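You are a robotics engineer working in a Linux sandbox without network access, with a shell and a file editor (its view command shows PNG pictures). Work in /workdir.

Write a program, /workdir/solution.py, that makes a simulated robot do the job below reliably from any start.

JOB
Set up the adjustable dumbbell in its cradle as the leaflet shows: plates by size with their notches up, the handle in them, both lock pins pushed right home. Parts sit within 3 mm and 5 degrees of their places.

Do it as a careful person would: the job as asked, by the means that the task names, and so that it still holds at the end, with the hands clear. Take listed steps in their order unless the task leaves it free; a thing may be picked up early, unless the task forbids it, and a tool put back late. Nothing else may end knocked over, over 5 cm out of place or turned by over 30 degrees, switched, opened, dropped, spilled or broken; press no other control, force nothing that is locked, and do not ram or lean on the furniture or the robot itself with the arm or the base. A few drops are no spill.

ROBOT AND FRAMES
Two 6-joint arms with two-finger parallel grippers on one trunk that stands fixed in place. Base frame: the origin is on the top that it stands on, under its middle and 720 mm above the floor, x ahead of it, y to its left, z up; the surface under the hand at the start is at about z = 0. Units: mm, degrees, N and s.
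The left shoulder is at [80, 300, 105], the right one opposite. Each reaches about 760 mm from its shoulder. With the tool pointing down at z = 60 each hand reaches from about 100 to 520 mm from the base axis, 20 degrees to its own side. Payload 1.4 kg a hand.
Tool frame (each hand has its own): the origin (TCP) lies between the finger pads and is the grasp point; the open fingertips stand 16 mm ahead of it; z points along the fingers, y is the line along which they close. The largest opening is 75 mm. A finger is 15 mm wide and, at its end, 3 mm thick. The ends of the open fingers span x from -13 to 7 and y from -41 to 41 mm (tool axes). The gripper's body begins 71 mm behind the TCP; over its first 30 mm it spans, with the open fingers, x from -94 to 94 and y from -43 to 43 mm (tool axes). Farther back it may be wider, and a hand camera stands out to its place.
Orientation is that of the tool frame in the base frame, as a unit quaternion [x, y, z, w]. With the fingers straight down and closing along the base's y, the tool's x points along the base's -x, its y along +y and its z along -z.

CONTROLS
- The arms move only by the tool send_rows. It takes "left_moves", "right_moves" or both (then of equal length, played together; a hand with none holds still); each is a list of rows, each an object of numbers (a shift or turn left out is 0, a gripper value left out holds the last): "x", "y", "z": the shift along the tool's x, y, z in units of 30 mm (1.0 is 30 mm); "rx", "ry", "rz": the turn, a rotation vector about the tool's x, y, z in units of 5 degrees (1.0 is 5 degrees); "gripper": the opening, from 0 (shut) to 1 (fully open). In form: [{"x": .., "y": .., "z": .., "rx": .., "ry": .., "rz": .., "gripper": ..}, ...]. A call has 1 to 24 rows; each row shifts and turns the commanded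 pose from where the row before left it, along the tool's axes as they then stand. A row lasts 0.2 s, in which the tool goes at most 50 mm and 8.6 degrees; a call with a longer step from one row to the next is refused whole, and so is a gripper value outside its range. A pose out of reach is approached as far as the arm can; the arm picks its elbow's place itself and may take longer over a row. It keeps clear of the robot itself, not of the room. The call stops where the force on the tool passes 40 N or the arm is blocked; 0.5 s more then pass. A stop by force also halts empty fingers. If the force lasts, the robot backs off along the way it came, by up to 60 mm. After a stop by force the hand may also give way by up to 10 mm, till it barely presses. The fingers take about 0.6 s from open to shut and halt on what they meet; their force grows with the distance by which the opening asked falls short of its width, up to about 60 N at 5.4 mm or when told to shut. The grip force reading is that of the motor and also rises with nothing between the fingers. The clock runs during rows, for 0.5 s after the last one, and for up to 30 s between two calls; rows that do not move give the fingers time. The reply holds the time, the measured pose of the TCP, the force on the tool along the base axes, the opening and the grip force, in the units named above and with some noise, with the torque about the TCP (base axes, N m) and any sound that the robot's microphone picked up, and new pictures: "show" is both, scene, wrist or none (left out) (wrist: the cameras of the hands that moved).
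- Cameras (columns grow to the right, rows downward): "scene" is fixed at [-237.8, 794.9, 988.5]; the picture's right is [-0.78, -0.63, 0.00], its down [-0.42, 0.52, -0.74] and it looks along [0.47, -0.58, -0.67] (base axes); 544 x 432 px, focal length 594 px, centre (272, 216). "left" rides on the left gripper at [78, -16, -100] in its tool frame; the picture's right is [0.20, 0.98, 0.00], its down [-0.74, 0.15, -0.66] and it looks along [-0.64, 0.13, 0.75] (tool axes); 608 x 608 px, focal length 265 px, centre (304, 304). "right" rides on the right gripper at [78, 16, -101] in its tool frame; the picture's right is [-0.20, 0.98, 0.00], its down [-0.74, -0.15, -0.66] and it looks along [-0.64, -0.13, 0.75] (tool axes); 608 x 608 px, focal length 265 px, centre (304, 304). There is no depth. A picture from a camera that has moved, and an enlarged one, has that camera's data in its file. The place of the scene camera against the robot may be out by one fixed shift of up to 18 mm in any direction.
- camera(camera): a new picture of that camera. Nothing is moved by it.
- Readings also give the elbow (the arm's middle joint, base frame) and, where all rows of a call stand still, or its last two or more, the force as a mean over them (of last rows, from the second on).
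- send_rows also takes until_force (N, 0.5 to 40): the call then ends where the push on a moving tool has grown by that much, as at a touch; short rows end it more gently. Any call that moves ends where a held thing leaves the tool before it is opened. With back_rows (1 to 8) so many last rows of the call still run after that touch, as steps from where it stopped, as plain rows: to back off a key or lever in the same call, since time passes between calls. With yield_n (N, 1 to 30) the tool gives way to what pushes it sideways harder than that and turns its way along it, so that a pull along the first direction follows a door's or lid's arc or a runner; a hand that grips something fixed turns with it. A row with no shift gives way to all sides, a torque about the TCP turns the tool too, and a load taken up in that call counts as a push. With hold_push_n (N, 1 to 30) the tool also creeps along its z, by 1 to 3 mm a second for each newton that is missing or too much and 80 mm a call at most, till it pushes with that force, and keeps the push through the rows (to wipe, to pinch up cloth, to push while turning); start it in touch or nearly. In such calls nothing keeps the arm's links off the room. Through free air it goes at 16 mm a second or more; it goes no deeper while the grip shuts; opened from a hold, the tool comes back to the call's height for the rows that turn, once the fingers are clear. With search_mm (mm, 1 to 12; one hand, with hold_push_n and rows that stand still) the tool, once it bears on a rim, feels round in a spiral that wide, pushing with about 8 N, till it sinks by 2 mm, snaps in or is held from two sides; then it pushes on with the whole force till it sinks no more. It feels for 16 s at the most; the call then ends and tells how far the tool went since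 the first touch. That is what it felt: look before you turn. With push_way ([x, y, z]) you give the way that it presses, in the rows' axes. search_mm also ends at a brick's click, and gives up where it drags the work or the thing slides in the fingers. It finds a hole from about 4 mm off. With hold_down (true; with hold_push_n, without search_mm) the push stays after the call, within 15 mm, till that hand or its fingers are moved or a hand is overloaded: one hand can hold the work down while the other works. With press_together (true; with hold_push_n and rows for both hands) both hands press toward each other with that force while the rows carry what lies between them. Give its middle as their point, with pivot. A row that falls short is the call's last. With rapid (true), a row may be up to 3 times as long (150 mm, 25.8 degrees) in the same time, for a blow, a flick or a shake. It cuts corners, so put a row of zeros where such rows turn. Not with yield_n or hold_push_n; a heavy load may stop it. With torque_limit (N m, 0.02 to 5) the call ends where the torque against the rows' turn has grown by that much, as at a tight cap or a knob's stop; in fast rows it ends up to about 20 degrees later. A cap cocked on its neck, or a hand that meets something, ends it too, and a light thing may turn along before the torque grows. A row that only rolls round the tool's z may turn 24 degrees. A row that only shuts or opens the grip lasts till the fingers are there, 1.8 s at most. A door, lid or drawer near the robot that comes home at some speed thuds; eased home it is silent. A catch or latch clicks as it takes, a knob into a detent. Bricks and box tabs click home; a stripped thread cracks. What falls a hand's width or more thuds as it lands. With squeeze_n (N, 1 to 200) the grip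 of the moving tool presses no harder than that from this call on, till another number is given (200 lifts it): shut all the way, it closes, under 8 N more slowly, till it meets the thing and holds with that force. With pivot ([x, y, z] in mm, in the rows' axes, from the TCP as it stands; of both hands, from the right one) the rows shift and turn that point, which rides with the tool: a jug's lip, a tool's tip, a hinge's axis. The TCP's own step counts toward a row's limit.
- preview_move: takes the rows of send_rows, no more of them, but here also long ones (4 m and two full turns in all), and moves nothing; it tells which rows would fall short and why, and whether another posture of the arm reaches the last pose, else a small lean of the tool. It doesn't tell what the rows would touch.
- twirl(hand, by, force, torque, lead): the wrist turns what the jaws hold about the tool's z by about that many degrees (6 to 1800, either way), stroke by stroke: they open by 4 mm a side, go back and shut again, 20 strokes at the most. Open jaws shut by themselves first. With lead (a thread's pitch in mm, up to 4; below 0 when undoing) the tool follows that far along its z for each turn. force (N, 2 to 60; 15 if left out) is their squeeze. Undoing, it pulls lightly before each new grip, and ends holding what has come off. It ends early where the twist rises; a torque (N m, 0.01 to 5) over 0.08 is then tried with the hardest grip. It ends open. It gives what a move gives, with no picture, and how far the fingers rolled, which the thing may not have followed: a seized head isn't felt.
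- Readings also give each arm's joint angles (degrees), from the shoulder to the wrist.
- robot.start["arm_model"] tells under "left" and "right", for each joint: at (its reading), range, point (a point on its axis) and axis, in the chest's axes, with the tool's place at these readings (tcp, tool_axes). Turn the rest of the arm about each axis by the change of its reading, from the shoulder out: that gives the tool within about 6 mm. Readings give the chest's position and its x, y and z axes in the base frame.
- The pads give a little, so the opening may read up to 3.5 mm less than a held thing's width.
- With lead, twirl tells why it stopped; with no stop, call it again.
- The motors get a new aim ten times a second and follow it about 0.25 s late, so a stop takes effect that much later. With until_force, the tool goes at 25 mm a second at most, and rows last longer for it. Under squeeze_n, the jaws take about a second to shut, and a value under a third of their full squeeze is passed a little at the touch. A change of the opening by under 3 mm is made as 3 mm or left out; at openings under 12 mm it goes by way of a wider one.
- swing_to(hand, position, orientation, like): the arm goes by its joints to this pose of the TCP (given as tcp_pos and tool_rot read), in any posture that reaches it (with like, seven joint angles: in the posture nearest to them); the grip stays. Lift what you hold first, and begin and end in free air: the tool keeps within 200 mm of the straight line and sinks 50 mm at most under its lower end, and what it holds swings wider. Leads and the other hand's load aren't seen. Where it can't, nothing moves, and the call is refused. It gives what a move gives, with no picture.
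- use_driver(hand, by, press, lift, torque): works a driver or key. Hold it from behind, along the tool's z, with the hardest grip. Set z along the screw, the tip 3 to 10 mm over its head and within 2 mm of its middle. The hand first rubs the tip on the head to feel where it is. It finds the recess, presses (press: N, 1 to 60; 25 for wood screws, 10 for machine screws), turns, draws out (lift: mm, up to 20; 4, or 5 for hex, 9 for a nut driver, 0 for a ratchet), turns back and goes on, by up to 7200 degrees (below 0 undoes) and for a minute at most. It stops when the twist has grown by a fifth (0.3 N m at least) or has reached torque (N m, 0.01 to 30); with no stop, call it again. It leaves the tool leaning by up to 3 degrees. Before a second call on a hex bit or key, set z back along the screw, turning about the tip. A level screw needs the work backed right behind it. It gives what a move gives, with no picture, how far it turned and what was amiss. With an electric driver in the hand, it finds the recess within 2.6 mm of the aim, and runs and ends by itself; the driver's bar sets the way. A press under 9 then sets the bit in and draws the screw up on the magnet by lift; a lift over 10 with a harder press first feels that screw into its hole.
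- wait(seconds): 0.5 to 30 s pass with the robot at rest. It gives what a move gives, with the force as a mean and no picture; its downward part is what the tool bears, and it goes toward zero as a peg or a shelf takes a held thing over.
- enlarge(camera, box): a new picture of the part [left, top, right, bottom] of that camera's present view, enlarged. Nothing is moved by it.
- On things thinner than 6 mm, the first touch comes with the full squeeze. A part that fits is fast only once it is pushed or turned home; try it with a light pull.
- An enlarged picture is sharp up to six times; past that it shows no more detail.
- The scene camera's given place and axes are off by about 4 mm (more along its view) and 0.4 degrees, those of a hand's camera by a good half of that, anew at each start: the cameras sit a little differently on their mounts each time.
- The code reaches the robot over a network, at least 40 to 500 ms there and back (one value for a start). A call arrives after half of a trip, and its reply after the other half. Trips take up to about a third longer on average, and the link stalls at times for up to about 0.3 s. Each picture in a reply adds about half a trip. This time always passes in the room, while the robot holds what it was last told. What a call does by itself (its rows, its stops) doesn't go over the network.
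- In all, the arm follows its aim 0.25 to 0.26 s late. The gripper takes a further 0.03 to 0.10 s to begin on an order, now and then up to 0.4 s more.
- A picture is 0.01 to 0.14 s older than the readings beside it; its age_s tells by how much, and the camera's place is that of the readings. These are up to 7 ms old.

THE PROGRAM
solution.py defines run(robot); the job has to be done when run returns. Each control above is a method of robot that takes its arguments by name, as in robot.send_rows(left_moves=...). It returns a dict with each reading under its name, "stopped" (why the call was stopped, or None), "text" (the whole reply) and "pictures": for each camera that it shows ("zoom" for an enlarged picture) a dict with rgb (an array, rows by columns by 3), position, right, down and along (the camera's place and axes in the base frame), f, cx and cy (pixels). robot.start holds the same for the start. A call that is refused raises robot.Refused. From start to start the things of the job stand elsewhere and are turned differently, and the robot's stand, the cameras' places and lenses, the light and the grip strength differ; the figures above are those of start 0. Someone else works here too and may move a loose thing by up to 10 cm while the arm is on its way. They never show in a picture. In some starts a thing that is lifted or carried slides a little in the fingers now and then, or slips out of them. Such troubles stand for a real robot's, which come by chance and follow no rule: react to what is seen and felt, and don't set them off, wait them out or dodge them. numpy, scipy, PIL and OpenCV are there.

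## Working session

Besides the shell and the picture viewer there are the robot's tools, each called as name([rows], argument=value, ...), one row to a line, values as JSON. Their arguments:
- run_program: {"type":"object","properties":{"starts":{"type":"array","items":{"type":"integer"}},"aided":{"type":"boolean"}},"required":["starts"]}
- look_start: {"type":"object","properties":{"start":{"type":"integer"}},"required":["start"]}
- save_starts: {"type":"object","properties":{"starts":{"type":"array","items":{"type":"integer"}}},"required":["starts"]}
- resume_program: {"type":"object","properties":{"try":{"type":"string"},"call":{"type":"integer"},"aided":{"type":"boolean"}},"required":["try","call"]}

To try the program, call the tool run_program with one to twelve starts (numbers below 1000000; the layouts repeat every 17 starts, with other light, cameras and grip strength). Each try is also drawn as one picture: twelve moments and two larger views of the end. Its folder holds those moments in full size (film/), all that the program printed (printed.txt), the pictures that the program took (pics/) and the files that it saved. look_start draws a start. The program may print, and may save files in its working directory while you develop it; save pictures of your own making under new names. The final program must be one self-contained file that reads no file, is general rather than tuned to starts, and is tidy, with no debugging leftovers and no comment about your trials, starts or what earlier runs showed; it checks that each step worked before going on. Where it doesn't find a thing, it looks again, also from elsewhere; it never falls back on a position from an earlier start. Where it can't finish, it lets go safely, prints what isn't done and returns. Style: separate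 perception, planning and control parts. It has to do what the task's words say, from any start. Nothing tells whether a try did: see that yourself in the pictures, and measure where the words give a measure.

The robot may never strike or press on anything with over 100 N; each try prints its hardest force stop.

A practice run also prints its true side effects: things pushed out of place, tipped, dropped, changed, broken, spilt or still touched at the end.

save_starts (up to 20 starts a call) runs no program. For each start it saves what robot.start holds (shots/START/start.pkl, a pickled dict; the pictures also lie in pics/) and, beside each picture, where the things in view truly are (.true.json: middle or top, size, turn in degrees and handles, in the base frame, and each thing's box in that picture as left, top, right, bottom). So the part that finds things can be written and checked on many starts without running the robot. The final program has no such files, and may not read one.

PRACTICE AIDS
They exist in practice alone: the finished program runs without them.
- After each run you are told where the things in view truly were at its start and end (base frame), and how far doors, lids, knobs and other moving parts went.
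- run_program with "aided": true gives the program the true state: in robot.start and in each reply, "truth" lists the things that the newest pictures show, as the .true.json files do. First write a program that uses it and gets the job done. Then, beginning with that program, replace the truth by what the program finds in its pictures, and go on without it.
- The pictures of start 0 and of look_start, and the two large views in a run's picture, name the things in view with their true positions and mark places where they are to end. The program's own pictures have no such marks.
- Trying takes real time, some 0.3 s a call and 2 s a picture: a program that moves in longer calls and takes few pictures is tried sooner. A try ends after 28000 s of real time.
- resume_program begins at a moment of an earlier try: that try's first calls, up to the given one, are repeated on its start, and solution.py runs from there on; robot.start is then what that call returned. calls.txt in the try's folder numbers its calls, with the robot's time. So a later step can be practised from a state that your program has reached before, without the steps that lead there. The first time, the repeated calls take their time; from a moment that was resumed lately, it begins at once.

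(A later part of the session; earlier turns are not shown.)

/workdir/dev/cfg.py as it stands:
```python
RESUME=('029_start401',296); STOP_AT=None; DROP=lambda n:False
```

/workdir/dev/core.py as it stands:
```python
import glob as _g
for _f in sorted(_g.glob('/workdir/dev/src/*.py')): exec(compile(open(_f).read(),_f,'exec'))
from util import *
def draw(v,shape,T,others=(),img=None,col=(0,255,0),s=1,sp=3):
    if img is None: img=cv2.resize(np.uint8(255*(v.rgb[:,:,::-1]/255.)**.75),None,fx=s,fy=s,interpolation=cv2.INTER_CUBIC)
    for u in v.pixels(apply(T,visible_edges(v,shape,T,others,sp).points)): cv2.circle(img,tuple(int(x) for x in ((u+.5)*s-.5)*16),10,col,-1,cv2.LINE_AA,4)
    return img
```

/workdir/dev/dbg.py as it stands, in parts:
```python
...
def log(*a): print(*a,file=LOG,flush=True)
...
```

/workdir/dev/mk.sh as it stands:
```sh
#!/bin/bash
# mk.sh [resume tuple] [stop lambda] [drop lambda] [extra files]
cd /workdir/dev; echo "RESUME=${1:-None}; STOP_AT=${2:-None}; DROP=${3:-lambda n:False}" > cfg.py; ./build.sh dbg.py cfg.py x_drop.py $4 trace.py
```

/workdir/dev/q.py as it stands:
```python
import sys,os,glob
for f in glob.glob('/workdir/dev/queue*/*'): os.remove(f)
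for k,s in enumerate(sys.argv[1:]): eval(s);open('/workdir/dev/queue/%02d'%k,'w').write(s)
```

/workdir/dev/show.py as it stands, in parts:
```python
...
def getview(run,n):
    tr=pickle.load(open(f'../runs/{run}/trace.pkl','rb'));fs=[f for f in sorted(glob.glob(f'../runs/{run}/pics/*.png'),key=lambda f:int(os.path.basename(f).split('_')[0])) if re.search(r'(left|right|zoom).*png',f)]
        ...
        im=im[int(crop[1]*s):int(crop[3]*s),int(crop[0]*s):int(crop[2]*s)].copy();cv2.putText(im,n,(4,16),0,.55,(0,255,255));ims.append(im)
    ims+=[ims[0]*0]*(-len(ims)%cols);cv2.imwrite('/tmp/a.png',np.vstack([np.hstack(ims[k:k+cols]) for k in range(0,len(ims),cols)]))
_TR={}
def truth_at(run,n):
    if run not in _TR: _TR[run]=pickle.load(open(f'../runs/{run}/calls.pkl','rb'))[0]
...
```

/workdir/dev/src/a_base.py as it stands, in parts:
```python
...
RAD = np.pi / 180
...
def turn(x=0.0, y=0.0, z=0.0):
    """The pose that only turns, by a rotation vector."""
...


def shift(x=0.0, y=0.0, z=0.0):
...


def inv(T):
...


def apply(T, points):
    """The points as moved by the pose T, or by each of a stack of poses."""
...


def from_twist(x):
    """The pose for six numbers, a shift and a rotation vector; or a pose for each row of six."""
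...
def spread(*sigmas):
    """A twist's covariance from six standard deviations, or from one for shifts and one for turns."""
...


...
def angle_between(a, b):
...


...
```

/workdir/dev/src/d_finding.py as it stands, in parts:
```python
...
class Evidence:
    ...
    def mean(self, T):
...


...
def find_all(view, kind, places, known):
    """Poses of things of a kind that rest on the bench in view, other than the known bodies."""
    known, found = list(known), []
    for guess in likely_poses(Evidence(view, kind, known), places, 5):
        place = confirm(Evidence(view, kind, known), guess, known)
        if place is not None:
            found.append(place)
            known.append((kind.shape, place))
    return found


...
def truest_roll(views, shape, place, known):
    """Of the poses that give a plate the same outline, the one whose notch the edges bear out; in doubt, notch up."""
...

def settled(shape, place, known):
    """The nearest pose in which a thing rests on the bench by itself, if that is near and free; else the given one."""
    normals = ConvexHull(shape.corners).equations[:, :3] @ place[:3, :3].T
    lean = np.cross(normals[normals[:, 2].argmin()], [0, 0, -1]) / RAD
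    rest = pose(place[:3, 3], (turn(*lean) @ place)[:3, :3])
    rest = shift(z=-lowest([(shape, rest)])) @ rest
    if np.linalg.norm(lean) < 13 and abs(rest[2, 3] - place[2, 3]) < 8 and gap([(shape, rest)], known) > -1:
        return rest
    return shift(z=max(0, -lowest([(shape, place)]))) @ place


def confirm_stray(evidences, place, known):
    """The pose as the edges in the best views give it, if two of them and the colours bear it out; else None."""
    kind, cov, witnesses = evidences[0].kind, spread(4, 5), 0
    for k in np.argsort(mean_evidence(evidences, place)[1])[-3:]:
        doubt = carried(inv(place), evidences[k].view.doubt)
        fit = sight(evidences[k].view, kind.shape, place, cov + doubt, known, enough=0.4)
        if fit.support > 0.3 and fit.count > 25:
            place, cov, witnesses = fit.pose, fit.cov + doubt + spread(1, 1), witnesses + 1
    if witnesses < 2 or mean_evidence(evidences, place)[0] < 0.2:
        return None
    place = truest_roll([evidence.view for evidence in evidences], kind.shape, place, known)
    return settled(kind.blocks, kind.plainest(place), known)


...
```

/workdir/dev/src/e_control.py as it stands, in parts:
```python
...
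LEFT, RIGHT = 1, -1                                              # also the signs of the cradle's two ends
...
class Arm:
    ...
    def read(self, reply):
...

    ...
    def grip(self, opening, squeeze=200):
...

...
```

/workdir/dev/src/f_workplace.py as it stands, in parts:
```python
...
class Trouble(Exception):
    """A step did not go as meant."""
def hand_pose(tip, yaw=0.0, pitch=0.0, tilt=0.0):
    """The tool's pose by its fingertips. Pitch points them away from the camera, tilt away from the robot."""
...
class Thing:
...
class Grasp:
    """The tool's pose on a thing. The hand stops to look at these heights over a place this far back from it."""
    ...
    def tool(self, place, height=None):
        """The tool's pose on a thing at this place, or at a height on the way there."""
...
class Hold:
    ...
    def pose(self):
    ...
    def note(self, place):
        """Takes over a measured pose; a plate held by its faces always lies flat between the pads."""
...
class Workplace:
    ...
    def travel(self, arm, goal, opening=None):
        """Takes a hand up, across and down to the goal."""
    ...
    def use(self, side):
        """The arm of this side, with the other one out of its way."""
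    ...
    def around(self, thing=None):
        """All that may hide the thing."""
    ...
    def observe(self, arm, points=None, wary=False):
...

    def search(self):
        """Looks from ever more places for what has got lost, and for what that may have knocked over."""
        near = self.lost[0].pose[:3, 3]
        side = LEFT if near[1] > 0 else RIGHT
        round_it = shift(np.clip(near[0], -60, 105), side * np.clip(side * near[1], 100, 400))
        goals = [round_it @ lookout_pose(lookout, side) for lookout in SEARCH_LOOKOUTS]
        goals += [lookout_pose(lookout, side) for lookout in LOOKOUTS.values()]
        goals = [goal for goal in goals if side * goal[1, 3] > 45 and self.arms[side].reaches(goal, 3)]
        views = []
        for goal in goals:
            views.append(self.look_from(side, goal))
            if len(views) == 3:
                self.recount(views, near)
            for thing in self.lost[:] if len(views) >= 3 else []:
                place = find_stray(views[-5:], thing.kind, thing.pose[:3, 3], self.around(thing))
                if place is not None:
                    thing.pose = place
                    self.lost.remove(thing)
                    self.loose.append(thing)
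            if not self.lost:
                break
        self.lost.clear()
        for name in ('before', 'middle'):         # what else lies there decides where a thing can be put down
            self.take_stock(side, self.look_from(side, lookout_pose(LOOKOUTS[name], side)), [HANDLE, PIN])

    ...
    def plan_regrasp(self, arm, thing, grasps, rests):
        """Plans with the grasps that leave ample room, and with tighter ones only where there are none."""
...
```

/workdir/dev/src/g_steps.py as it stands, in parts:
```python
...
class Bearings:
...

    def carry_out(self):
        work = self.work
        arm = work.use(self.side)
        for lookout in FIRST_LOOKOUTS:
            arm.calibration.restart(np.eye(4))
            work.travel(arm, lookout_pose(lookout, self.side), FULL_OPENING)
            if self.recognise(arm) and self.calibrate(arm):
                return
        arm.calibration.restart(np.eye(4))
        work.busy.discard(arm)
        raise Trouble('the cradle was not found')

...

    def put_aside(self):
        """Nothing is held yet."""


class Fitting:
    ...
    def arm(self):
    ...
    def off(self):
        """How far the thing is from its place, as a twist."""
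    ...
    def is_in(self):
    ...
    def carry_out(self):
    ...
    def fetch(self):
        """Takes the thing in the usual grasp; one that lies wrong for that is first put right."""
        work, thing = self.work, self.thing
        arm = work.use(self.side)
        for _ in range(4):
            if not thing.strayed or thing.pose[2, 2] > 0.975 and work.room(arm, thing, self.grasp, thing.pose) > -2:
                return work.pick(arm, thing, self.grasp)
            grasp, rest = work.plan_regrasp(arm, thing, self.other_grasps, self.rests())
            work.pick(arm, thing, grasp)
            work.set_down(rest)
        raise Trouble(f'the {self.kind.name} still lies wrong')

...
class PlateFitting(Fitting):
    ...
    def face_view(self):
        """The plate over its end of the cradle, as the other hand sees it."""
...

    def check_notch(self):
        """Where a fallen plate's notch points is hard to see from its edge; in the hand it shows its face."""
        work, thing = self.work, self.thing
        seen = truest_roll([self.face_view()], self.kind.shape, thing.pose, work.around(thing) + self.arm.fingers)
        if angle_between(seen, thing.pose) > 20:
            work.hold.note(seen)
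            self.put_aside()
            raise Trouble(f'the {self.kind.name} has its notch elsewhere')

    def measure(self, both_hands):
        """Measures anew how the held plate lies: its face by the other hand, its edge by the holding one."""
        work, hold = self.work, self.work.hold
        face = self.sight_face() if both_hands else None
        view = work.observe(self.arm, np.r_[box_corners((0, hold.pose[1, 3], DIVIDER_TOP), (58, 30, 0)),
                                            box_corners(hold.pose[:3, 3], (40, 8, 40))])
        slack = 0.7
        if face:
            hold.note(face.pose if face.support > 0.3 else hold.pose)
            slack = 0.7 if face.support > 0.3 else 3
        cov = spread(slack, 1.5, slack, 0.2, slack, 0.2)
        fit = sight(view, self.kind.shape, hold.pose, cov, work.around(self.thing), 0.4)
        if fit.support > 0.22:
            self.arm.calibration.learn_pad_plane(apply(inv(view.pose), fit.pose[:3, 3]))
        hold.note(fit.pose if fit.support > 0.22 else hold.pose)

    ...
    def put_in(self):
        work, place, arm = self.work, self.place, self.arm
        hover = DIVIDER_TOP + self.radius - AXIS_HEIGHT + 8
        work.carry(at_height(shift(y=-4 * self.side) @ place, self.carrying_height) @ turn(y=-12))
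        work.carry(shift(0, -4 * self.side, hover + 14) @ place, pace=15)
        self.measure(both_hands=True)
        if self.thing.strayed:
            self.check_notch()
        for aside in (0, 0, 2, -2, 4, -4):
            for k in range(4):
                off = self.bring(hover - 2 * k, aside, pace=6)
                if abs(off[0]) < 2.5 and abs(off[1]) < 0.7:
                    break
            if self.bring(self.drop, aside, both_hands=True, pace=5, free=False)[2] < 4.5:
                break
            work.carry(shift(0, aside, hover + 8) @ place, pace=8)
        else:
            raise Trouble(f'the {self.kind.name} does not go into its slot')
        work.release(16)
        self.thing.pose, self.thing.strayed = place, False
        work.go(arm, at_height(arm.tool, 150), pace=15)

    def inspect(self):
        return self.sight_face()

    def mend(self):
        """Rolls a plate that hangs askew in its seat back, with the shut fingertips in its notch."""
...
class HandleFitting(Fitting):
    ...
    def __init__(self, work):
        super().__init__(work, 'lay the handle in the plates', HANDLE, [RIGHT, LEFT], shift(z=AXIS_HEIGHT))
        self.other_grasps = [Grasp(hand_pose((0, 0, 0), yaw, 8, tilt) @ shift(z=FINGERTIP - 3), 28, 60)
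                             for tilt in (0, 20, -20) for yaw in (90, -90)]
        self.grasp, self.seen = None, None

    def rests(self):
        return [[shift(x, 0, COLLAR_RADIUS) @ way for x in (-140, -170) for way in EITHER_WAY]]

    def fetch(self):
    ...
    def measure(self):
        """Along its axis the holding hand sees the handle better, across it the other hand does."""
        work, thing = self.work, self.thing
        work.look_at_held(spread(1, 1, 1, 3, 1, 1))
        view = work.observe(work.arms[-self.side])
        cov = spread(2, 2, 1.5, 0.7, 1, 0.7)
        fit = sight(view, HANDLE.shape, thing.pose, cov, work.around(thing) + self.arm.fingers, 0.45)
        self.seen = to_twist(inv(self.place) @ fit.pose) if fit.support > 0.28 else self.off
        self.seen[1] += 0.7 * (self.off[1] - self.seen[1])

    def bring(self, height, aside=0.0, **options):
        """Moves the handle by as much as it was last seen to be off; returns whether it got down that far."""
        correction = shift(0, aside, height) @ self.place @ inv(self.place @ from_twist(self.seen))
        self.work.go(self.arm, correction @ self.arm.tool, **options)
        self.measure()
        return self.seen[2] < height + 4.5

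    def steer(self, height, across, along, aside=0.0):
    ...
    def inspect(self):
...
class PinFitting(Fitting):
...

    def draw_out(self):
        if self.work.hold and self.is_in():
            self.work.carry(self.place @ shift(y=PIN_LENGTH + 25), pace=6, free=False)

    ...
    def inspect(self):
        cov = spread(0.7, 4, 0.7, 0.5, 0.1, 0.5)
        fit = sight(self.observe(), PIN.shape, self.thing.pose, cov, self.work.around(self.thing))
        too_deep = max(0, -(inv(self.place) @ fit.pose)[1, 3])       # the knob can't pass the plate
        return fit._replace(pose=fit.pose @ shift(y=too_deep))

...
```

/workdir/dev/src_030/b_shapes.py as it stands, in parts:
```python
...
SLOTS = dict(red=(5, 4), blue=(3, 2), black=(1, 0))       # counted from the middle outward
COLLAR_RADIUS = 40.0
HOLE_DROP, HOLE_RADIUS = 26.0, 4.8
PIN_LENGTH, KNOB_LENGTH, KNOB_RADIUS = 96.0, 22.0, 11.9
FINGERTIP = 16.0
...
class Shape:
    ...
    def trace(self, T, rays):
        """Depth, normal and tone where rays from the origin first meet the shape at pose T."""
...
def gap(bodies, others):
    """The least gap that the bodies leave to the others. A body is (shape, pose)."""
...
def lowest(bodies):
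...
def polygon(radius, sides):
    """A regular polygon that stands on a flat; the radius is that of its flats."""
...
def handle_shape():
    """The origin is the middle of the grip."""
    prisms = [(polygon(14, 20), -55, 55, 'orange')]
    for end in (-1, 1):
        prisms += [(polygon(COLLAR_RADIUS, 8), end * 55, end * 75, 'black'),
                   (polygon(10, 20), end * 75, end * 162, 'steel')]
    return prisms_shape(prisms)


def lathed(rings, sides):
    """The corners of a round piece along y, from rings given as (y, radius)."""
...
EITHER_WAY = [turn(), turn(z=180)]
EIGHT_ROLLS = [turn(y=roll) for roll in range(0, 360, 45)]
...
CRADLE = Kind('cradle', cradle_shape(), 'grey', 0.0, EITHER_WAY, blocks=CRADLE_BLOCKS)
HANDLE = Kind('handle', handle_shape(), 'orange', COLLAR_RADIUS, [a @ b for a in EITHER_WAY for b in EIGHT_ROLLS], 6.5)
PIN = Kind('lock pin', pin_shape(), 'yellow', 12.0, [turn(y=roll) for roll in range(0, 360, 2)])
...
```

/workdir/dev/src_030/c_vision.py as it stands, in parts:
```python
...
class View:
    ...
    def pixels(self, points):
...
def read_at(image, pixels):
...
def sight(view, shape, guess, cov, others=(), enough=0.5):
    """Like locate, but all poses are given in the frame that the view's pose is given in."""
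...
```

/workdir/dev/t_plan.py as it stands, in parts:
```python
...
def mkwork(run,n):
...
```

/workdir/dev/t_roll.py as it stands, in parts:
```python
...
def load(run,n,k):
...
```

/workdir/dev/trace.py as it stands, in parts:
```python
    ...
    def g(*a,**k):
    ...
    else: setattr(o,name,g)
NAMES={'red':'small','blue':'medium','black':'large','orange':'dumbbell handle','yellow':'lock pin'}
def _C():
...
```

```bash
cd /workdir/dev; export OMP_NUM_THREADS=1; cat > t_h.py <<'E'
from show import *
ims=[]
for run,n in (('031_start401',298),('031_start401',310),('031_start401',312),('031_start401',318),('031_start401',322),('031_start401',336),('029_start401',310),('029_start401',313)):
    try: v=getview(run,n)
    except ValueError: print('no',n);continue
    t=[t for t in truth_at(run,n) if 'dumbbell handle' in t['name']]
    if not t: continue
    t=t[0];print(n,t)
    p=v.pixels(apply(inv(v.pose),[np.subtract(t['centre'],[350,-20,0])]))[0];h=130
    x,y=np.clip(p,h,608-h).astype(int);im=cv2.resize(np.uint8(255*(v.rgb[y-h:y+h,x-h:x+h,::-1]/255.)**.5),(420,420),interpolation=cv2.INTER_CUBIC);cv2.putText(im,run[:3]+' %d'%n,(4,16),0,.55,(0,255,255));ims.append(im)
ims+=[ims[0]*0]*(-len(ims)%4);cv2.imwrite('/tmp/a.png',np.vstack([np.hstack(ims[k:k+4]) for k in range(0,len(ims),4)]))
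E
python3 -W ignore t_h.py
```

```text
298 {'name': 'dumbbell handle', 'centre': [196.0, -13.0, 40.0], 'size': [324.0, 80.0, 80.0], 'yaw': 105.0, 'tilt': 0, 'foot_top_z': [0.0, 80.0]}
310 {'name': 'dumbbell handle', 'centre': [140.0, -20.0, 40.0], 'size': [324.0, 80.0, 80.0], 'yaw': 112.0, 'tilt': 90, 'foot_top_z': [0.0, 80.0]}
312 {'name': 'dumbbell handle', 'centre': [140.0, -20.0, 40.0], 'size': [324.0, 80.0, 80.0], 'yaw': 112.0, 'tilt': 90, 'foot_top_z': [0.0, 80.0]}
318 {'name': 'dumbbell handle', 'centre': [140.0, -20.0, 40.0], 'size': [324.0, 80.0, 80.0], 'yaw': 112.0, 'tilt': 90, 'foot_top_z': [0.0, 80.0]}
322 {'name': 'dumbbell handle', 'centre': [140.0, -20.0, 40.0], 'size': [324.0, 80.0, 80.0], 'yaw': 112.0, 'tilt': 90, 'foot_top_z': [0.0, 80.0]}
336 {'name': 'dumbbell handle', 'centre': [348.0, -20.0, 171.0], 'size': [324.0, 80.0, 80.0], 'yaw': 90.0, 'tilt': 90, 'foot_top_z': [129.0, 212.0]}
310 {'name': 'dumbbell handle', 'centre': [350.0, -19.0, 171.0], 'size': [324.0, 80.0, 80.0], 'yaw': 90.0, 'tilt': 0, 'foot_top_z': [130.0, 212.0]}
313 {'name': 'dumbbell handle', 'centre': [350.0, -20.0, 161.0], 'size': [324.0, 80.0, 80.0], 'yaw': 90.0, 'tilt': 1, 'foot_top_z': [119.0, 202.0]}
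```

View /tmp/a.png

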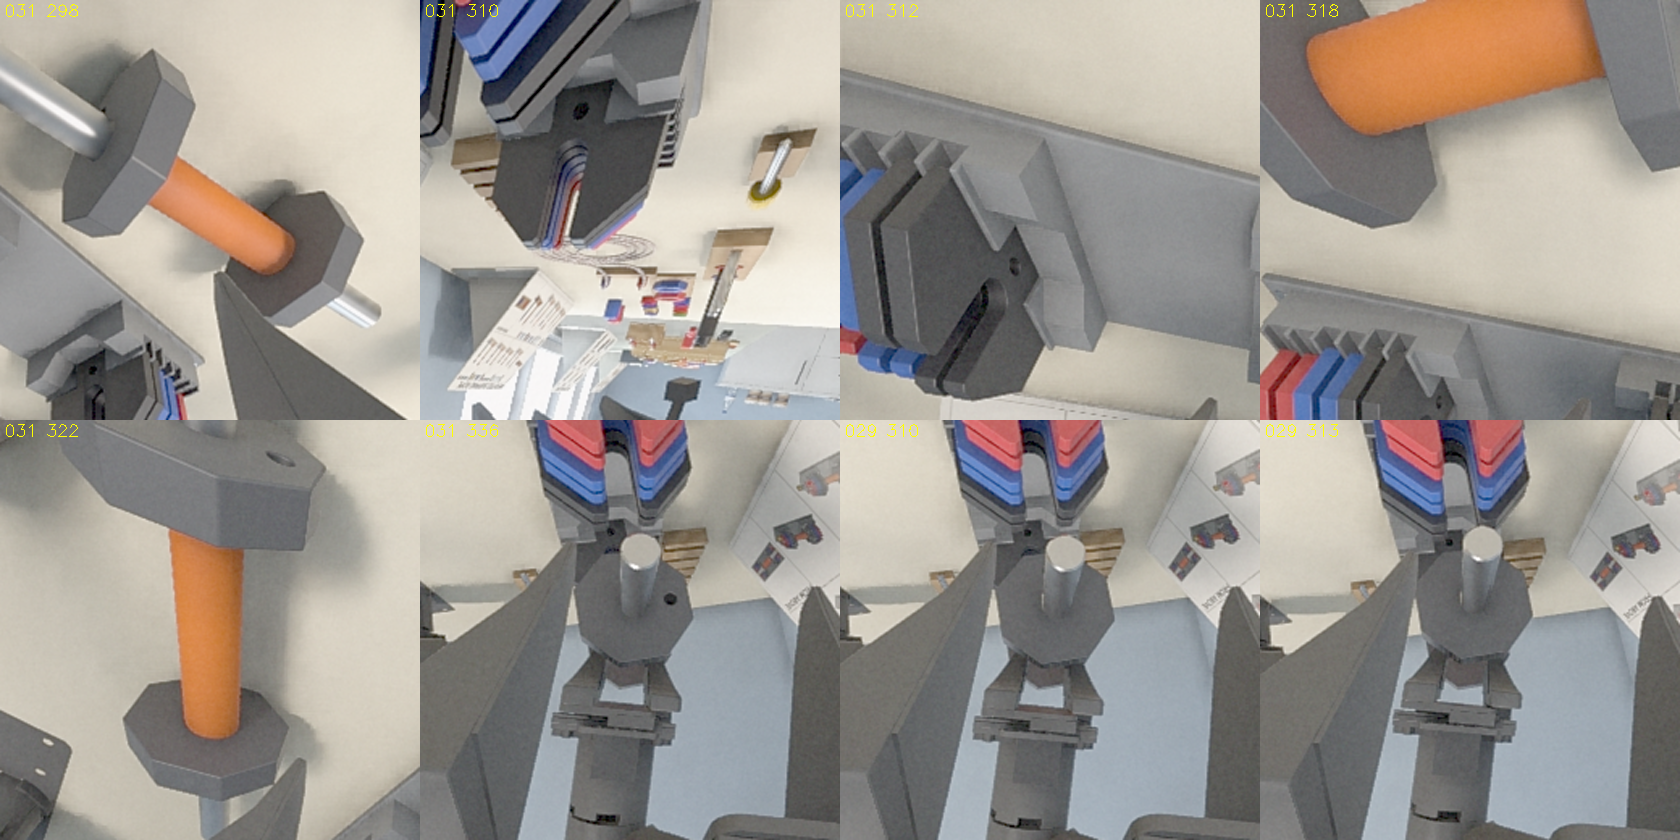

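```bash
cd /workdir/dev; export OMP_NUM_THREADS=1; cat > t_h2.py <<'E'
from show import *
def dark(view,handle):
    face=np.sign(apply(inv(handle),view.pose[:3,3])[1])*75
    def darkness(T):
        rings=[lathed([(face,r)],12)-[0,0,HOLE_DROP] for r in (2,7.5)]
        inner,outer=read_at(view.tone,view.pixels(apply(inv(view.pose)@T,rings))).mean(2)
        return np.percentile(outer,20)-inner.mean()
    return np.array([darkness(T) for T in handle@EIGHT_ROLLS])
for d in ['../runs/031_start401']+sorted(glob.glob('../runs/029_*'))+sorted(glob.glob('../runs/023_*')):
    run=d[8:]
    if not os.path.exists(d+'/trace.pkl'): continue
    V=pickle.load(open(d+'/trace.pkl','rb'))['views']
    c=[v for v in V if v[3] and v[3][-1][0]=='orange' and np.abs(v[3][-1][1][:2,3]).max()<8 and v[3][-1][1][2,3]>150 and v[2][1]>60]
    for v in c[:2]:
        w=getview(run,v[0]);print(run,v[0],dark(w,v[3][-1][1]).round(2))
E
python3 -W ignore t_h2.py
```

```text
031_start401 336 [-0.27 -0.03 -0.06 -0.05 -0.03 -0.    0.95 -0.2 ]
031_start401 339 [-0.34 -0.06 -0.04 -0.03 -0.02 -0.03  0.85 -0.17]
029_start401 310 [-0.37 -0.01 -0.04 -0.03 -0.02 -0.03 -0.09 -0.35]
029_start401 313 [-0.38 -0.03 -0.01  0.01 -0.02 -0.03 -0.05 -0.22]
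029_start402 308 [-0.41 -0.06 -0.03 -0.01 -0.02 -0.03 -0.05 -0.11]
029_start402 311 [-0.35 -0.04 -0.04 -0.01 -0.02 -0.04 -0.07 -0.26]
029_start403 308 [-0.61 -0.05 -0.06 -0.03 -0.03 -0.03 -0.06 -0.26]
029_start403 311 [-0.33 -0.05 -0.06 -0.02 -0.03 -0.04 -0.06 -0.24]
029_start404 326 [-0.94 -0.01 -0.06 -0.04 -0.03  0.   -0.01 -0.13]
029_start404 329 [-0.29 -0.05 -0.05 -0.02 -0.05 -0.01 -0.05 -0.11]
029_start405 318 [-0.72 -0.03 -0.04 -0.02 -0.03 -0.04 -0.06 -0.15]
029_start405 321 [-0.28 -0.03 -0.04 -0.03 -0.03 -0.04 -0.06 -0.2 ]
029_start406 308 [-0.71 -0.03 -0.04  0.   -0.01 -0.03 -0.06 -0.2 ]
029_start406 311 [-0.37 -0.04 -0.02 -0.02 -0.02 -0.02 -0.04 -0.35]
029_start407 352 [-0.37 -0.05 -0.04 -0.02 -0.04 -0.   -0.04 -0.2 ]
029_start407 355 [-0.37 -0.03 -0.04 -0.05 -0.04 -0.04 -0.04 -0.26]
029_start408 306 [-0.98 -0.06 -0.06 -0.01 -0.06 -0.04 -0.08 -0.08]
029_start408 309 [-0.24 -0.06 -0.03 -0.08 -0.08 -0.07 -0.03 -0.26]
029_start409 314 [-0.51 -0.05 -0.04 -0.04 -0.03 -0.03 -0.05 -0.23]
029_start409 317 [-0.33 -0.07 -0.06 -0.02 -0.01 -0.02 -0.06 -0.27]
029_start410 312 [-0.66 -0.04 -0.06 -0.03 -0.01 -0.01 -0.04 -0.24]
029_start410 315 [-0.31 -0.04 -0.06 -0.03 -0.04 -0.04 -0.03 -0.2 ]
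029_start411 306 [-0.32 -0.06 -0.05 -0.06 -0.02 -0.01 -0.05 -0.22]
029_start411 309 [-0.39 -0.04 -0.08 -0.03 -0.05 -0.02 -0.03 -0.18]
029_start412 389 [-0.55 -0.05 -0.03 -0.04 -0.01 -0.02 -0.05 -0.28]
029_start412 392 [-0.35 -0.04 -0.02 -0.07 -0.01 -0.02 -0.08 -0.31]
```

```bash
cd /workdir/dev; export OMP_NUM_THREADS=1; sed -i 's/-inner.mean()/-np.percentile(inner,30)/; s/c\[:2\]/c[:1]/' t_h2.py; python3 -W ignore t_h2.py; python3 - <<'E'
p='src/b_shapes.py';s=open(p).read()
s=s.replace("COLLAR_RADIUS = 40.0\n","COLLAR_RADIUS, COLLAR_FACE = 40.0, 75.0\n")
s=s.replace('''    """The origin is the middle of the grip."""''','''    """The origin is the middle of the grip; the holes in its collars, which are left out, face down."""''')
s=s.replace("end * 55, end * 75, 'black'),\n                   (polygon(10, 20), end * 75, end * 162","end * 55, end * COLLAR_FACE, 'black'),\n                   (polygon(10, 20), end * COLLAR_FACE, end * 162")
s=s.replace("COLLAR_RADIUS, [a @ b for a in EITHER_WAY for b in EIGHT_ROLLS], 6.5)","COLLAR_RADIUS, EITHER_WAY, 6.5)")
open(p,'w').write(s)

p='src/d_finding.py';s=open(p).read()
old=s[s.index("def settled("):s.index("def confirm_stray(")]
new='''def roll_by_hole(view, handle):
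    """The handle's pose, rolled to where a hole shows in its collar. One that faces down hides behind the bar."""
    face = np.sign(apply(inv(handle), view.pose[:3, 3])[1]) * COLLAR_FACE
    rings = [lathed([(face, radius)], 12) - [0, 0, HOLE_DROP] for radius in (2, 7.5)]

    def darkness(T):
        inner, outer = read_at(view.tone, view.pixels(apply(inv(view.pose) @ T, rings))).mean(2)
        return np.percentile(outer, 20) - np.percentile(inner, 30)
    best = max(handle @ EIGHT_ROLLS, key=darkness)
    return best if darkness(best) > 0.35 else handle


def settled(shape, place, known):
    """The pose in which a thing rests on the bench by itself, if there is one close by and free; else the given one."""
    rests = []
    for normal in ConvexHull(shape.corners).equations[:, :3] @ place[:3, :3].T:
        if normal[2] < -np.cos(13 * RAD):
            rest = pose(place[:3, 3], (turn(*np.cross(normal, [0, 0, -1]) / RAD) @ place)[:3, :3])
            rests.append(shift(z=-lowest([(shape, rest)])) @ rest)
    rest = min(rests, key=lambda T: apply(T, shape.middle)[2], default=None)
    if rest is not None and abs(rest[2, 3] - place[2, 3]) < 8 and gap([(shape, rest)], known) > -1:
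        return rest
    return shift(z=max(0, -lowest([(shape, place)]))) @ place


'''
s=s.replace(old,new);open(p,'w').write(s)

p='src/g_steps.py';s=open(p).read()
s=s.replace('''        self.other_grasps = [Grasp(hand_pose((0, 0, 0), yaw, 8, tilt) @ shift(z=FINGERTIP - 3), 28, 60)
                             for tilt in (0, 20, -20) for yaw in (90, -90)]
''','''        self.other_grasps = [Grasp(hand_pose((0, 0, 0), yaw, 8, tilt) @ shift(z=FINGERTIP - 3), 28, 50)
                             for tilt in range(0, 360, 15) for yaw in (90, -90)]
''')
s=s.replace('''        return [[shift(x, 0, COLLAR_RADIUS) @ way for x in (-140, -170) for way in EITHER_WAY]]
''','''        """Before the cradle; best with its holes down, else ever nearer to that."""
        return [[shift(x, 0, COLLAR_RADIUS) @ way @ turn(y=sign * roll)
                 for x in (-140, -170) for way in EITHER_WAY for sign in (1, -1)] for roll in range(0, 181, 45)]
''')
s=s.replace('''        self.seen[1] += 0.7 * (self.off[1] - self.seen[1])
''','''        self.seen[1] += 0.7 * (self.off[1] - self.seen[1])
        return view
''')
s=s.replace('''        self.measure()
        if not (self.steer(98''','''        self.check_roll(roll_by_hole(self.measure(), self.place @ from_twist(self.seen)))
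        if not (self.steer(98''')
old=s[s.index("    def check_notch(self):"):s.index("    def measure(self, both_hands):")]
s=s.replace(old,'')
s=s.replace('''        if self.thing.strayed:
            self.check_notch()
''','''        if self.thing.strayed:
            others = work.around(self.thing) + arm.fingers
            self.check_roll(truest_roll([self.face_view()], self.kind.shape, self.thing.pose, others))
''')
s=s.replace('''    def put_aside(self):
        """Puts down whatever''','''    def check_roll(self, seen):
        """Which side of a fallen thing is up shows best once it is in the hand; a wrong one has to be put right."""
        if angle_between(seen, self.thing.pose) > 20:
            self.work.hold.note(seen)
            self.put_aside()
            raise Trouble(f'the {self.kind.name} has the wrong side up')

    def put_aside(self):
        """Puts down whatever''')
s=s.replace('''        cov = spread(0.7, 4, 0.7, 0.5, 0.1, 0.5)
        fit = sight(self.observe(), PIN.shape, self.thing.pose, cov, self.work.around(self.thing))
''','''        view, others, cov = self.observe(), self.work.around(self.thing), spread(0.7, 4, 0.7, 0.5, 0.1, 0.5)
        fit = sight(view, PIN.shape, self.place, cov, others)
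        if fit.support < 0.3:
            fits = [sight(view, PIN.shape, self.place @ shift(y=out), cov, others, 0) for out in range(6, 96, 6)]
            fit = max(fit, *fits, key=lambda fit: fit.support)
''')
s=s.replace('''    def draw_out(self):''','''    def carry_out(self):
        """A pin that got lost in its hole is looked for there first."""
        work = self.work
        if self.thing in work.lost and self.is_in():
            work.travel(work.use(self.side), self.place @ shift(0, PIN_LENGTH + 25, 12) @ self.grasp.pose, 50)
            fit = self.inspect()
            if fit.support > 0.35:
                work.regain(self.thing, fit.pose)
        super().carry_out()

    def draw_out(self):''')
open(p,'w').write(s)

p='src/f_workplace.py';s=open(p).read()
s=s.replace('''                if place is not None:
                    thing.pose = place
                    self.lost.remove(thing)
                    self.loose.append(thing)
''','''                if place is not None:
                    self.regain(thing, place)
''')
s=s.replace('''    def search(self):''','''    def regain(self, thing, place):
        thing.pose = place
        self.lost.remove(thing)
        self.loose.append(thing)

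    def search(self):''')
open(p,'w').write(s)
E
cat > t_h3.py <<'E'
from t_plan import *
w=mkwork('031_start401',322);f=HandleFitting(w);f.side=RIGHT;a=w.arms[RIGHT]
w.loose=[t for t in w.loose if t.kind is not HANDLE]
for x,y,yaw in((-210,0,22),(-140,0,0),(-170,0,0)):
  for roll in range(0,360,45):
    t=Thing(HANDLE,shift(x,y,40)@turn(z=yaw)@turn(y=roll));t.strayed=True;t0=time.time()
    try: g,r=w.plan_regrasp(a,t,f.other_grasps,f.rests());print(x,roll,'tool z',g.tool(t.pose)[:3,2].round(2),'->',g.tool(r)[:3,2].round(2),'up',r[:3,2].round(1),r[0,3],'%.1f'%(time.time()-t0))
    except Trouble as e: print(x,roll,e)
E
python3 -W ignore t_h3.py
```

```text
031_start401 336 [-0.21 -0.01 -0.06 -0.04 -0.02  0.    0.98 -0.07]
029_start401 310 [-0.33 -0.01 -0.03 -0.02 -0.01 -0.02 -0.08 -0.35]
029_start402 308 [-0.33 -0.05 -0.03 -0.   -0.02 -0.02 -0.05  0.02]
029_start403 308 [-0.39 -0.05 -0.05 -0.02 -0.03 -0.03 -0.06 -0.22]
029_start404 326 [-0.88  0.01 -0.05 -0.02 -0.02  0.01 -0.01  0.  ]
029_start405 318 [-0.23 -0.01 -0.03 -0.01 -0.03 -0.03 -0.06 -0.  ]
029_start406 308 [-0.4  -0.02 -0.03  0.   -0.01 -0.03 -0.05 -0.11]
029_start407 352 [-0.37 -0.03 -0.04 -0.01 -0.02  0.01 -0.03 -0.14]
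029_start408 306 [-0.9  -0.03 -0.04  0.   -0.04 -0.03 -0.07  0.03]
029_start409 314 [-0.3  -0.04 -0.04 -0.03 -0.02 -0.02 -0.05 -0.16]
029_start410 312 [-0.32 -0.03 -0.05 -0.03 -0.01 -0.01 -0.04 -0.2 ]
029_start411 306 [-0.32 -0.06 -0.04 -0.05 -0.02 -0.   -0.04 -0.11]
029_start412 389 [-0.3  -0.03 -0.02 -0.02  0.   -0.01 -0.03 -0.24]
-210 0 tool z [-0.05  0.13 -0.99] -> [ 0.    0.14 -0.99] up [0. 0. 1.] -140.0 0.2
-210 45 tool z [-0.29  0.03 -0.96] -> [ 0.5   0.14 -0.86] up [0. 0. 1.] -140.0 0.2
-210 90 tool z [-0.29  0.03 -0.96] -> [ 0.5   0.14 -0.86] up [0.7 0.  0.7] -140.0 0.2
-210 135 tool z [-0.29  0.03 -0.96] -> [ 0.5   0.14 -0.86] up [1. 0. 0.] -140.0 0.2
-210 180 tool z [ 0.74  0.45 -0.5 ] -> [-0.5   0.14 -0.86] up [-1.  0.  0.] -140.0 0.3
-210 225 tool z [ 0.74  0.45 -0.5 ] -> [-0.5   0.14 -0.86] up [-0.7  0.   0.7] -140.0 0.3
-210 270 tool z [ 0.74  0.45 -0.5 ] -> [-0.5   0.14 -0.86] up [0. 0. 1.] -140.0 0.4
-210 315 tool z [ 0.6   0.39 -0.7 ] -> [ 0.    0.14 -0.99] up [0. 0. 1.] -140.0 0.2
-140 0 tool z [ 0.    0.14 -0.99] -> [ 0.    0.14 -0.99] up [0. 0. 1.] -140.0 0.2
-140 45 tool z [-0.26  0.14 -0.96] -> [ 0.5   0.14 -0.86] up [0. 0. 1.] -140.0 0.2
-140 90 tool z [-0.26  0.14 -0.96] -> [ 0.5   0.14 -0.86] up [0.7 0.  0.7] -140.0 0.2
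-140 135 tool z [-0.26  0.14 -0.96] -> [ 0.5   0.14 -0.86] up [1. 0. 0.] -140.0 0.2
-140 180 tool z [ 0.86  0.14 -0.5 ] -> [-0.5   0.14 -0.86] up [-1.  0.  0.] -140.0 0.3
-140 225 tool z [ 0.86  0.14 -0.5 ] -> [-0.5   0.14 -0.86] up [-0.7  0.   0.7] -140.0 0.3
-140 270 tool z [ 0.86  0.14 -0.5 ] -> [-0.5   0.14 -0.86] up [0. 0. 1.] -140.0 0.4
-140 315 tool z [ 0.7   0.14 -0.7 ] -> [ 0.    0.14 -0.99] up [0. 0. 1.] -140.0 0.2
-170 0 tool z [ 0.    0.14 -0.99] -> [ 0.    0.14 -0.99] up [0. 0. 1.] -140.0 0.2
-170 45 tool z [-0.5   0.14 -0.86] -> [ 0.26  0.14 -0.96] up [0. 0. 1.] -140.0 0.2
-170 90 tool z [-0.5   0.14 -0.86] -> [ 0.86  0.14 -0.5 ] up [0. 0. 1.] -140.0 0.2
-170 135 tool z [-0.5   0.14 -0.86] -> [ 0.86  0.14 -0.5 ] up [0.7 0.  0.7] -140.0 0.2
-170 180 tool z [-0.5   0.14 -0.86] -> [ 0.86  0.14 -0.5 ] up [1. 0. 0.] -140.0 0.2
-170 225 tool z [ 0.86  0.14 -0.5 ] -> [-0.5   0.14 -0.86] up [-0.7  0.   0.7] -140.0 0.3
-170 270 tool z [ 0.86  0.14 -0.5 ] -> [-0.5   0.14 -0.86] up [0. 0. 1.] -140.0 0.4
-170 315 tool z [ 0.7   0.14 -0.7 ] -> [ 0.    0.14 -0.99] up [0. 0. 1.] -140.0 0.2
```

```bash
cd /workdir/dev; export OMP_NUM_THREADS=1; python3 - <<'E'
p='src/g_steps.py';s=open(p).read()
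s=s.replace('''        work = self.work
        if self.thing in work.lost and self.is_in():
            work.travel(work.use(self.side), self.place @ shift(0, PIN_LENGTH + 25, 12) @ self.grasp.pose, 50)
            fit = self.inspect()
            if fit.support > 0.35:
                work.regain(self.thing, fit.pose)
        super().carry_out()
''','''        if self.thing in self.work.lost and self.is_in():
            self.face_hole()
            fit = self.inspect()
            if fit.support > 0.35:
                self.work.regain(self.thing, fit.pose)
        super().carry_out()

    def face_hole(self):
        self.work.travel(self.work.use(self.side), self.place @ shift(0, PIN_LENGTH + 25, 12) @ self.grasp.pose, 50)
''')
s=s.replace('''    def inspect(self):
        view, others, cov =''','''    def inspect(self):
        if self.arm.tool[2, 3] > 100:
            self.face_hole()
        view, others, cov =''')
s=s.replace('''        work, thing = self.work, self.thing
        for _ in range(4):
            fit = self.inspect()''','''        work, thing = self.work, self.thing
        work.use(self.side)
        for _ in range(4):
            fit = self.inspect()''')
open(p,'w').write(s)
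E
python3 q.py "{'handle':('drop',(0,0,40,4,0,3)),'left lock':('late',(0,111,0,0,0,0)),'right lock':('late',(70,172,8,0,0,0))}"; ./mk.sh "('029_start401',296)"
```

```text
(no output)
```

resume_program(try="029_start401", call=296, aided=true)

```text
start 401: the program ran to its end; ended at 687 s after 111 calls; force stops 0; side effects: db handle is still touched; picture: runs/032_start401/film.png
truly, at the start (base frame, mm): large weight plate middle [455.0, 312.0, 57.0], turned -90.0 degrees; large weight plate middle [455.0, 198.0, 57.0], turned -90.0 degrees; medium weight plate middle [455.0, 350.0, 51.0], turned -90.0 degrees; medium weight plate middle [455.0, 236.0, 51.0], turned -90.0 degrees; small weight plate middle [455.0, 160.0, 45.0], turned -90.0 degrees; small weight plate middle [455.0, 274.0, 45.0], turned -90.0 degrees; lock pin middle [230.0, 268.0, 12.0], turned -1.0 degrees; large weight plate middle [455.0, -390.0, 57.0], turned -90.0 degrees; large weight plate middle [455.0, -276.0, 57.0], turned -90.0 degrees; medium weight plate middle [455.0, -238.0, 51.0], turned -90.0 degrees; medium weight plate middle [455.0, -352.0, 51.0], turned -90.0 degrees; small weight plate middle [455.0, -200.0, 45.0], turned -90.0 degrees; small weight plate middle [455.0, -314.0, 45.0], turned -90.0 degrees; lock pin middle [230.0, -308.0, 12.0], turned -179.0 degrees; dumbbell handle middle [196.0, -13.0, 40.0], turned 105.0 degrees; steel handle weight middle [230.0, 495.0, 50.0], turned -90.0 degrees
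truly, at the end (base frame, mm): large weight plate middle [350.0, 64.0, 62.0], turned -90.0 degrees; large weight plate middle [350.0, 77.0, 62.0], turned -90.0 degrees; medium weight plate middle [349.0, 91.0, 62.0], turned -90.0 degrees; medium weight plate middle [349.0, 105.0, 62.0], turned -90.0 degrees; small weight plate middle [350.0, 133.0, 62.0], turned -90.0 degrees; small weight plate middle [351.0, 119.0, 62.0], turned -90.0 degrees; lock pin middle [230.0, 268.0, 12.0], turned -1.0 degrees; large weight plate middle [350.0, -104.0, 62.0], turned -90.0 degrees; large weight plate middle [350.0, -117.0, 62.0], turned -90.0 degrees; medium weight plate middle [350.0, -145.0, 62.0], turned -90.0 degrees; medium weight plate middle [350.0, -131.0, 62.0], turned -90.0 degrees; small weight plate middle [349.0, -173.0, 62.0], turned -90.0 degrees; small weight plate middle [349.0, -159.0, 62.0], turned -90.0 degrees; lock pin middle [230.0, -308.0, 12.0], turned -179.0 degrees; dumbbell handle middle [191.0, 0.0, 119.0], turned 100.0 degrees; dumbbell leaflet middle [622.0, -37.0, 133.0], turned -88.0 degrees
Trouble: the handle was dropped on purpose.
Trouble: the right arm did not get there (out of reach).
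Trouble: the right arm did not get there (out of reach).
Trouble: the right arm did not get there (out of reach).
Trouble: the right arm did not get there (out of reach).
Trouble: the right arm did not get there (out of reach).
Trouble: the right arm did not get there (out of reach).
Trouble: the right arm did not get there (out of reach).
Trouble: the right arm did not get there (out of reach).
Trouble: the right arm did not get there (out of reach).
Trouble: the right arm did not get there (out of reach).
Trouble: the right arm did not get there (out of reach).
Trouble: the right arm did not get there (out of reach).
Trouble: the right arm did not get there (out of reach).
Trouble: the right arm did not get there (out of reach).
Trouble: the right arm did not get there (out of reach).
Trouble: the right arm did not get there (out of reach).
Trouble: the right arm did not get there (out of reach).
Trouble: the right arm did not get there (out of reach).
Trouble: the right arm did not get there (out of reach).
Trouble: the right arm did not get there (out of reach).
Trouble: the right arm did not get there (out of reach).
Trouble: the right arm did not get there (out of reach).
Trouble: the right arm did not get there (out of reach).
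Trouble: the right arm did not get there (out of reach).
Trouble: the right arm did not get there (out of reach).
Trouble: the right arm did not get there (out of reach).
Trouble: the right arm did not get there (out of reach).
Trouble: the right arm did not get there (out of reach).
Trouble: the right arm did not get there (out of reach).
Trouble: the right arm did not get there (out of reach).
Trouble: the right arm did not get there (out of reach).
Trouble: the right arm did not get there (out of reach).
Trouble: the right arm did not get there (out of reach).
Trouble: the right arm did not get there (out of reach).
Trouble: the right arm did not get there (out of reach).
Not done: lay the handle in the plates; push the left lock pin home; push the right lock pin home.
```

```bash
cd /workdir/dev; cat > lg2.sh <<'E'
#!/bin/bash
# lg2.sh run from-pattern nlines
grep -v "orient" ../runs/$1/log.txt | sed -e 's/array(//g; s/  */ /g; s/\[ /[/g' | cut -c1-${4:-165} | sed -n "/$2/,\$p" | head -${3:-60}
E
chmod +x lg2.sh; ./lg2.sh 032_start401 "DROP" 62 220
```

```text
DROP 305 [-151. 11. 83. 5. -1. 18.]
 grip 306 40 39.8 
TROUBLE 307 the handle was dropped on purpose
== lay the handle in the plates call 307 t 542.9 real 21
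 go 308 r [-149. 16. 166.] err [0.1 -1.5 -1.3 -0.4 0.4 0.1] F [-1.2 -1.7 -1.8] w 39.8 
 go 309 r [-29. -181. 236.] err [-1.8 -1.6 2.6 0.5 0.3 0.6] F [-0.3 -0.2 1.4] w 74.9 
 go 311 l [-86. 100. 180.] err [-0.3 -1.6 -1. -0.3 -0.8 0.1] F [0.1 1.1 -0.9] w 74.9 
 go 313 l [-65. 155. 180.] err [0.3 0.3 -0.8 0.4 -0.1 0.2] F [0.2 -0.6 -0.5] w 74.9 
 go 315 l [-11. 100. 190.] err [0.2 -0.7 0.3 -0.1 -0.2 -0.2] F [-0.5 1. -0.4] w 74.9 
 stray 316 handle 3 None
 go 317 l [-175. 100. 175.] err [-0.4 0.8 0.9 0. -0.2 0.1] F [1.5 -0.9 -0.8] w 74.9 
 sight 318 orange 0.86 25 [-162.5 16. 39.4 -66. -6.9 -158.4] true-est [-0.5 0. 0.6] y100.0 t0
 sight 318 orange 0.70 379 [-160.6 15.6 38.3 -66.2 -6.5 -158.5] true-est [-2.4 0.4 1.7] y100.0 t0
 sight 318 orange 0.77 241 [-162.6 14.7 38.4 -65.6 -6.2 -157.9] true-est [-0.4 1.3 1.6] y100.0 t0
 stray 318 handle 4 ([-162.6, 14.7, 40. , -3.8, 44.9, 9.3]), 'normal', [-0.17, 0.99, -0. ]), 'up', [0.7 , 0.12, 0.71]), 'true-est [-0.4 1.3 -0. ] y100.0 t0')
 go 319 l [-103. 270. 166.] err [3.7 1.3 -0.1 -0.2 0.2 -0.2] F [-1.1 0.5 -0.9] w 74.9 
 found handle []
 sight 320 yellow 0.53 140 [-117.7 325.1 11.5 -0. -0. -0.7] true-est [-1.9 -0.1 0.5] y-1.0 t90
 found lock pin [[-118.0, 325.0, 12.0, -0.0, -0.0, -1.0]]
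 go 321 l [-132. 73. 166.] err [-3.1 -1.1 0.5 0.1 0.1 -0. ] F [0.3 0.1 -0.2] w 74.9 
 found handle []
 found lock pin []
 go 323 l [-29. 181. 236.] err [-1.6 1.6 2.3 -0.1 -0.2 -0.3] F [0.4 -0.6 1. ] w 74.9 
 plan 7 grasp [-1. -0. 3. -117. 115. -7.] 28 tool [-161. 15. 43. 119. -104. -36.] rest [-140. 0. 40. 0. 0. 0.]
 go 325 r [-146. 13. 138.] err [-5. -1.6 -4.8 6.2 -5.5 -4. ] F [0.8 0.5 0.4] w 49.9 
 sight 326 orange 0.61 313 [-162.2 15.4 40.8 -4. 45.1 9.5] true-est [-0.8 0.6 -0.8] y100.0 t0
 go 327 r [-145. 14. 68.] err [0.6 -1.6 26. 2.7 -3. -2. ] F [0.6 0.5 0.1] w 49.9 STOPPED out of reach q [58. 28. 78. 81. 65. -46.]
time: 606.2
left_tcp_pos: [315.7, 161.9, 243.8]
left_tool_rot: [0.463, 0.689, -0.166, 0.533]
left_contact_force: [-0.4, -0.9, 0.3]
left_wrist_torque: [0.01, 0.06, 0.01]
left_width: 74.9
left_gripper_force: 0.1
left_joint angles: [13.5, -38.6, 0.0, 126.7, 29.2, 55.5, -33.0]
left_elbow: [-81.1, 333.9,
TROUBLE 327 the right arm did not get there (out of reach)
== lay the handle in the plates call 327 t 606.2 real 85
 plan 6 grasp [-1. -0. 3. -109. 105. -21.] 28 tool [-161. 15. 43. 131. -112. -24.] rest [-140. 0. 40. 0. 0. 0.]
 go 328 r [-145. 12. 170.] err [0.2 1.4 -5.3 8. -4.7 -4.9] F [-0.4 -0.3 -1.5] w 49.9 
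 go 329 r [-153. 12. 142.] err [-2.9 -2.6 -0.2 0.2 0.5 0.1] F [0.2 -0.3 1. ] w 49.9 
 sight 330 orange 0.60 336 [-162. 16. 40.3 -4.1 45.1 9.5] true-est [-1. 0. -0.3] y100.0 t0
 go 331 r [-153. 13. 72.] err [2.3 3.2 -0.4 0.5 -0.4 0.1] F [0.3 0.5 0.3] w 49.9 
 sight 332 orange 0.56 260 [-162.6 15.9 40.6 -4. 44.7 9.3] true-est [-0.4 0.1 -0.6] y100.0 t0
 go 333 r [-159. 15. 52.] err [-1.9 1.4 -1. 0.1 0.1 0.2] F [0.4 -0.1 0. ] w 49.9 
 sight 334 orange 0.50 202 [-162.8 17.1 39.5 -3.3 45.4 9.8] true-est [-0.2 -1.1 0.5] y100.0 t0
 go 335 r [-162. 17. 43.] err [-0.4 1.4 0.2 0.1 -0. 0.1] F [0.6 0.7 0.3] w 49.9 
 grip 337 0 26.9 
 go 338 r [-162. 19. 186.] err [4.1 0.4 -64.6 0.2 -0.5 -0. ] F [-0.7 0. -6.2] w 26.9 STOPPED out of reach q [65. 22. 79. 79. 75. -39.]
time: 627.6
left_tcp_pos: [315.8, 161.9, 243.4]
left_tool_rot: [0.464, 0.688, -0.166, 0.533]
left_contact_force: [0.8, -0.9, 1.2]
left_wrist_torque: [0.0, 0.02, 0.02]
left_width: 74.9
left_gripper_force: 0.1
left_joint angles: [13.5, -38.6, 0.0, 126.8, 29.0, 55.5, -33.0]
left_elbow: [-81.1, 333.9, 3
 grip 339 0 26.9 
TROUBLE 339 the right arm did not get there (out of reach)
== lay the handle in the plates call 339 t 628.5 real 105
 plan 1 grasp [-2. 1. 4. -109. 105. -21.] 28 tool [-157. 19. 121. 132. -112. -24.] rest [-140. 0. 40. 0. 0. 0.]
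```

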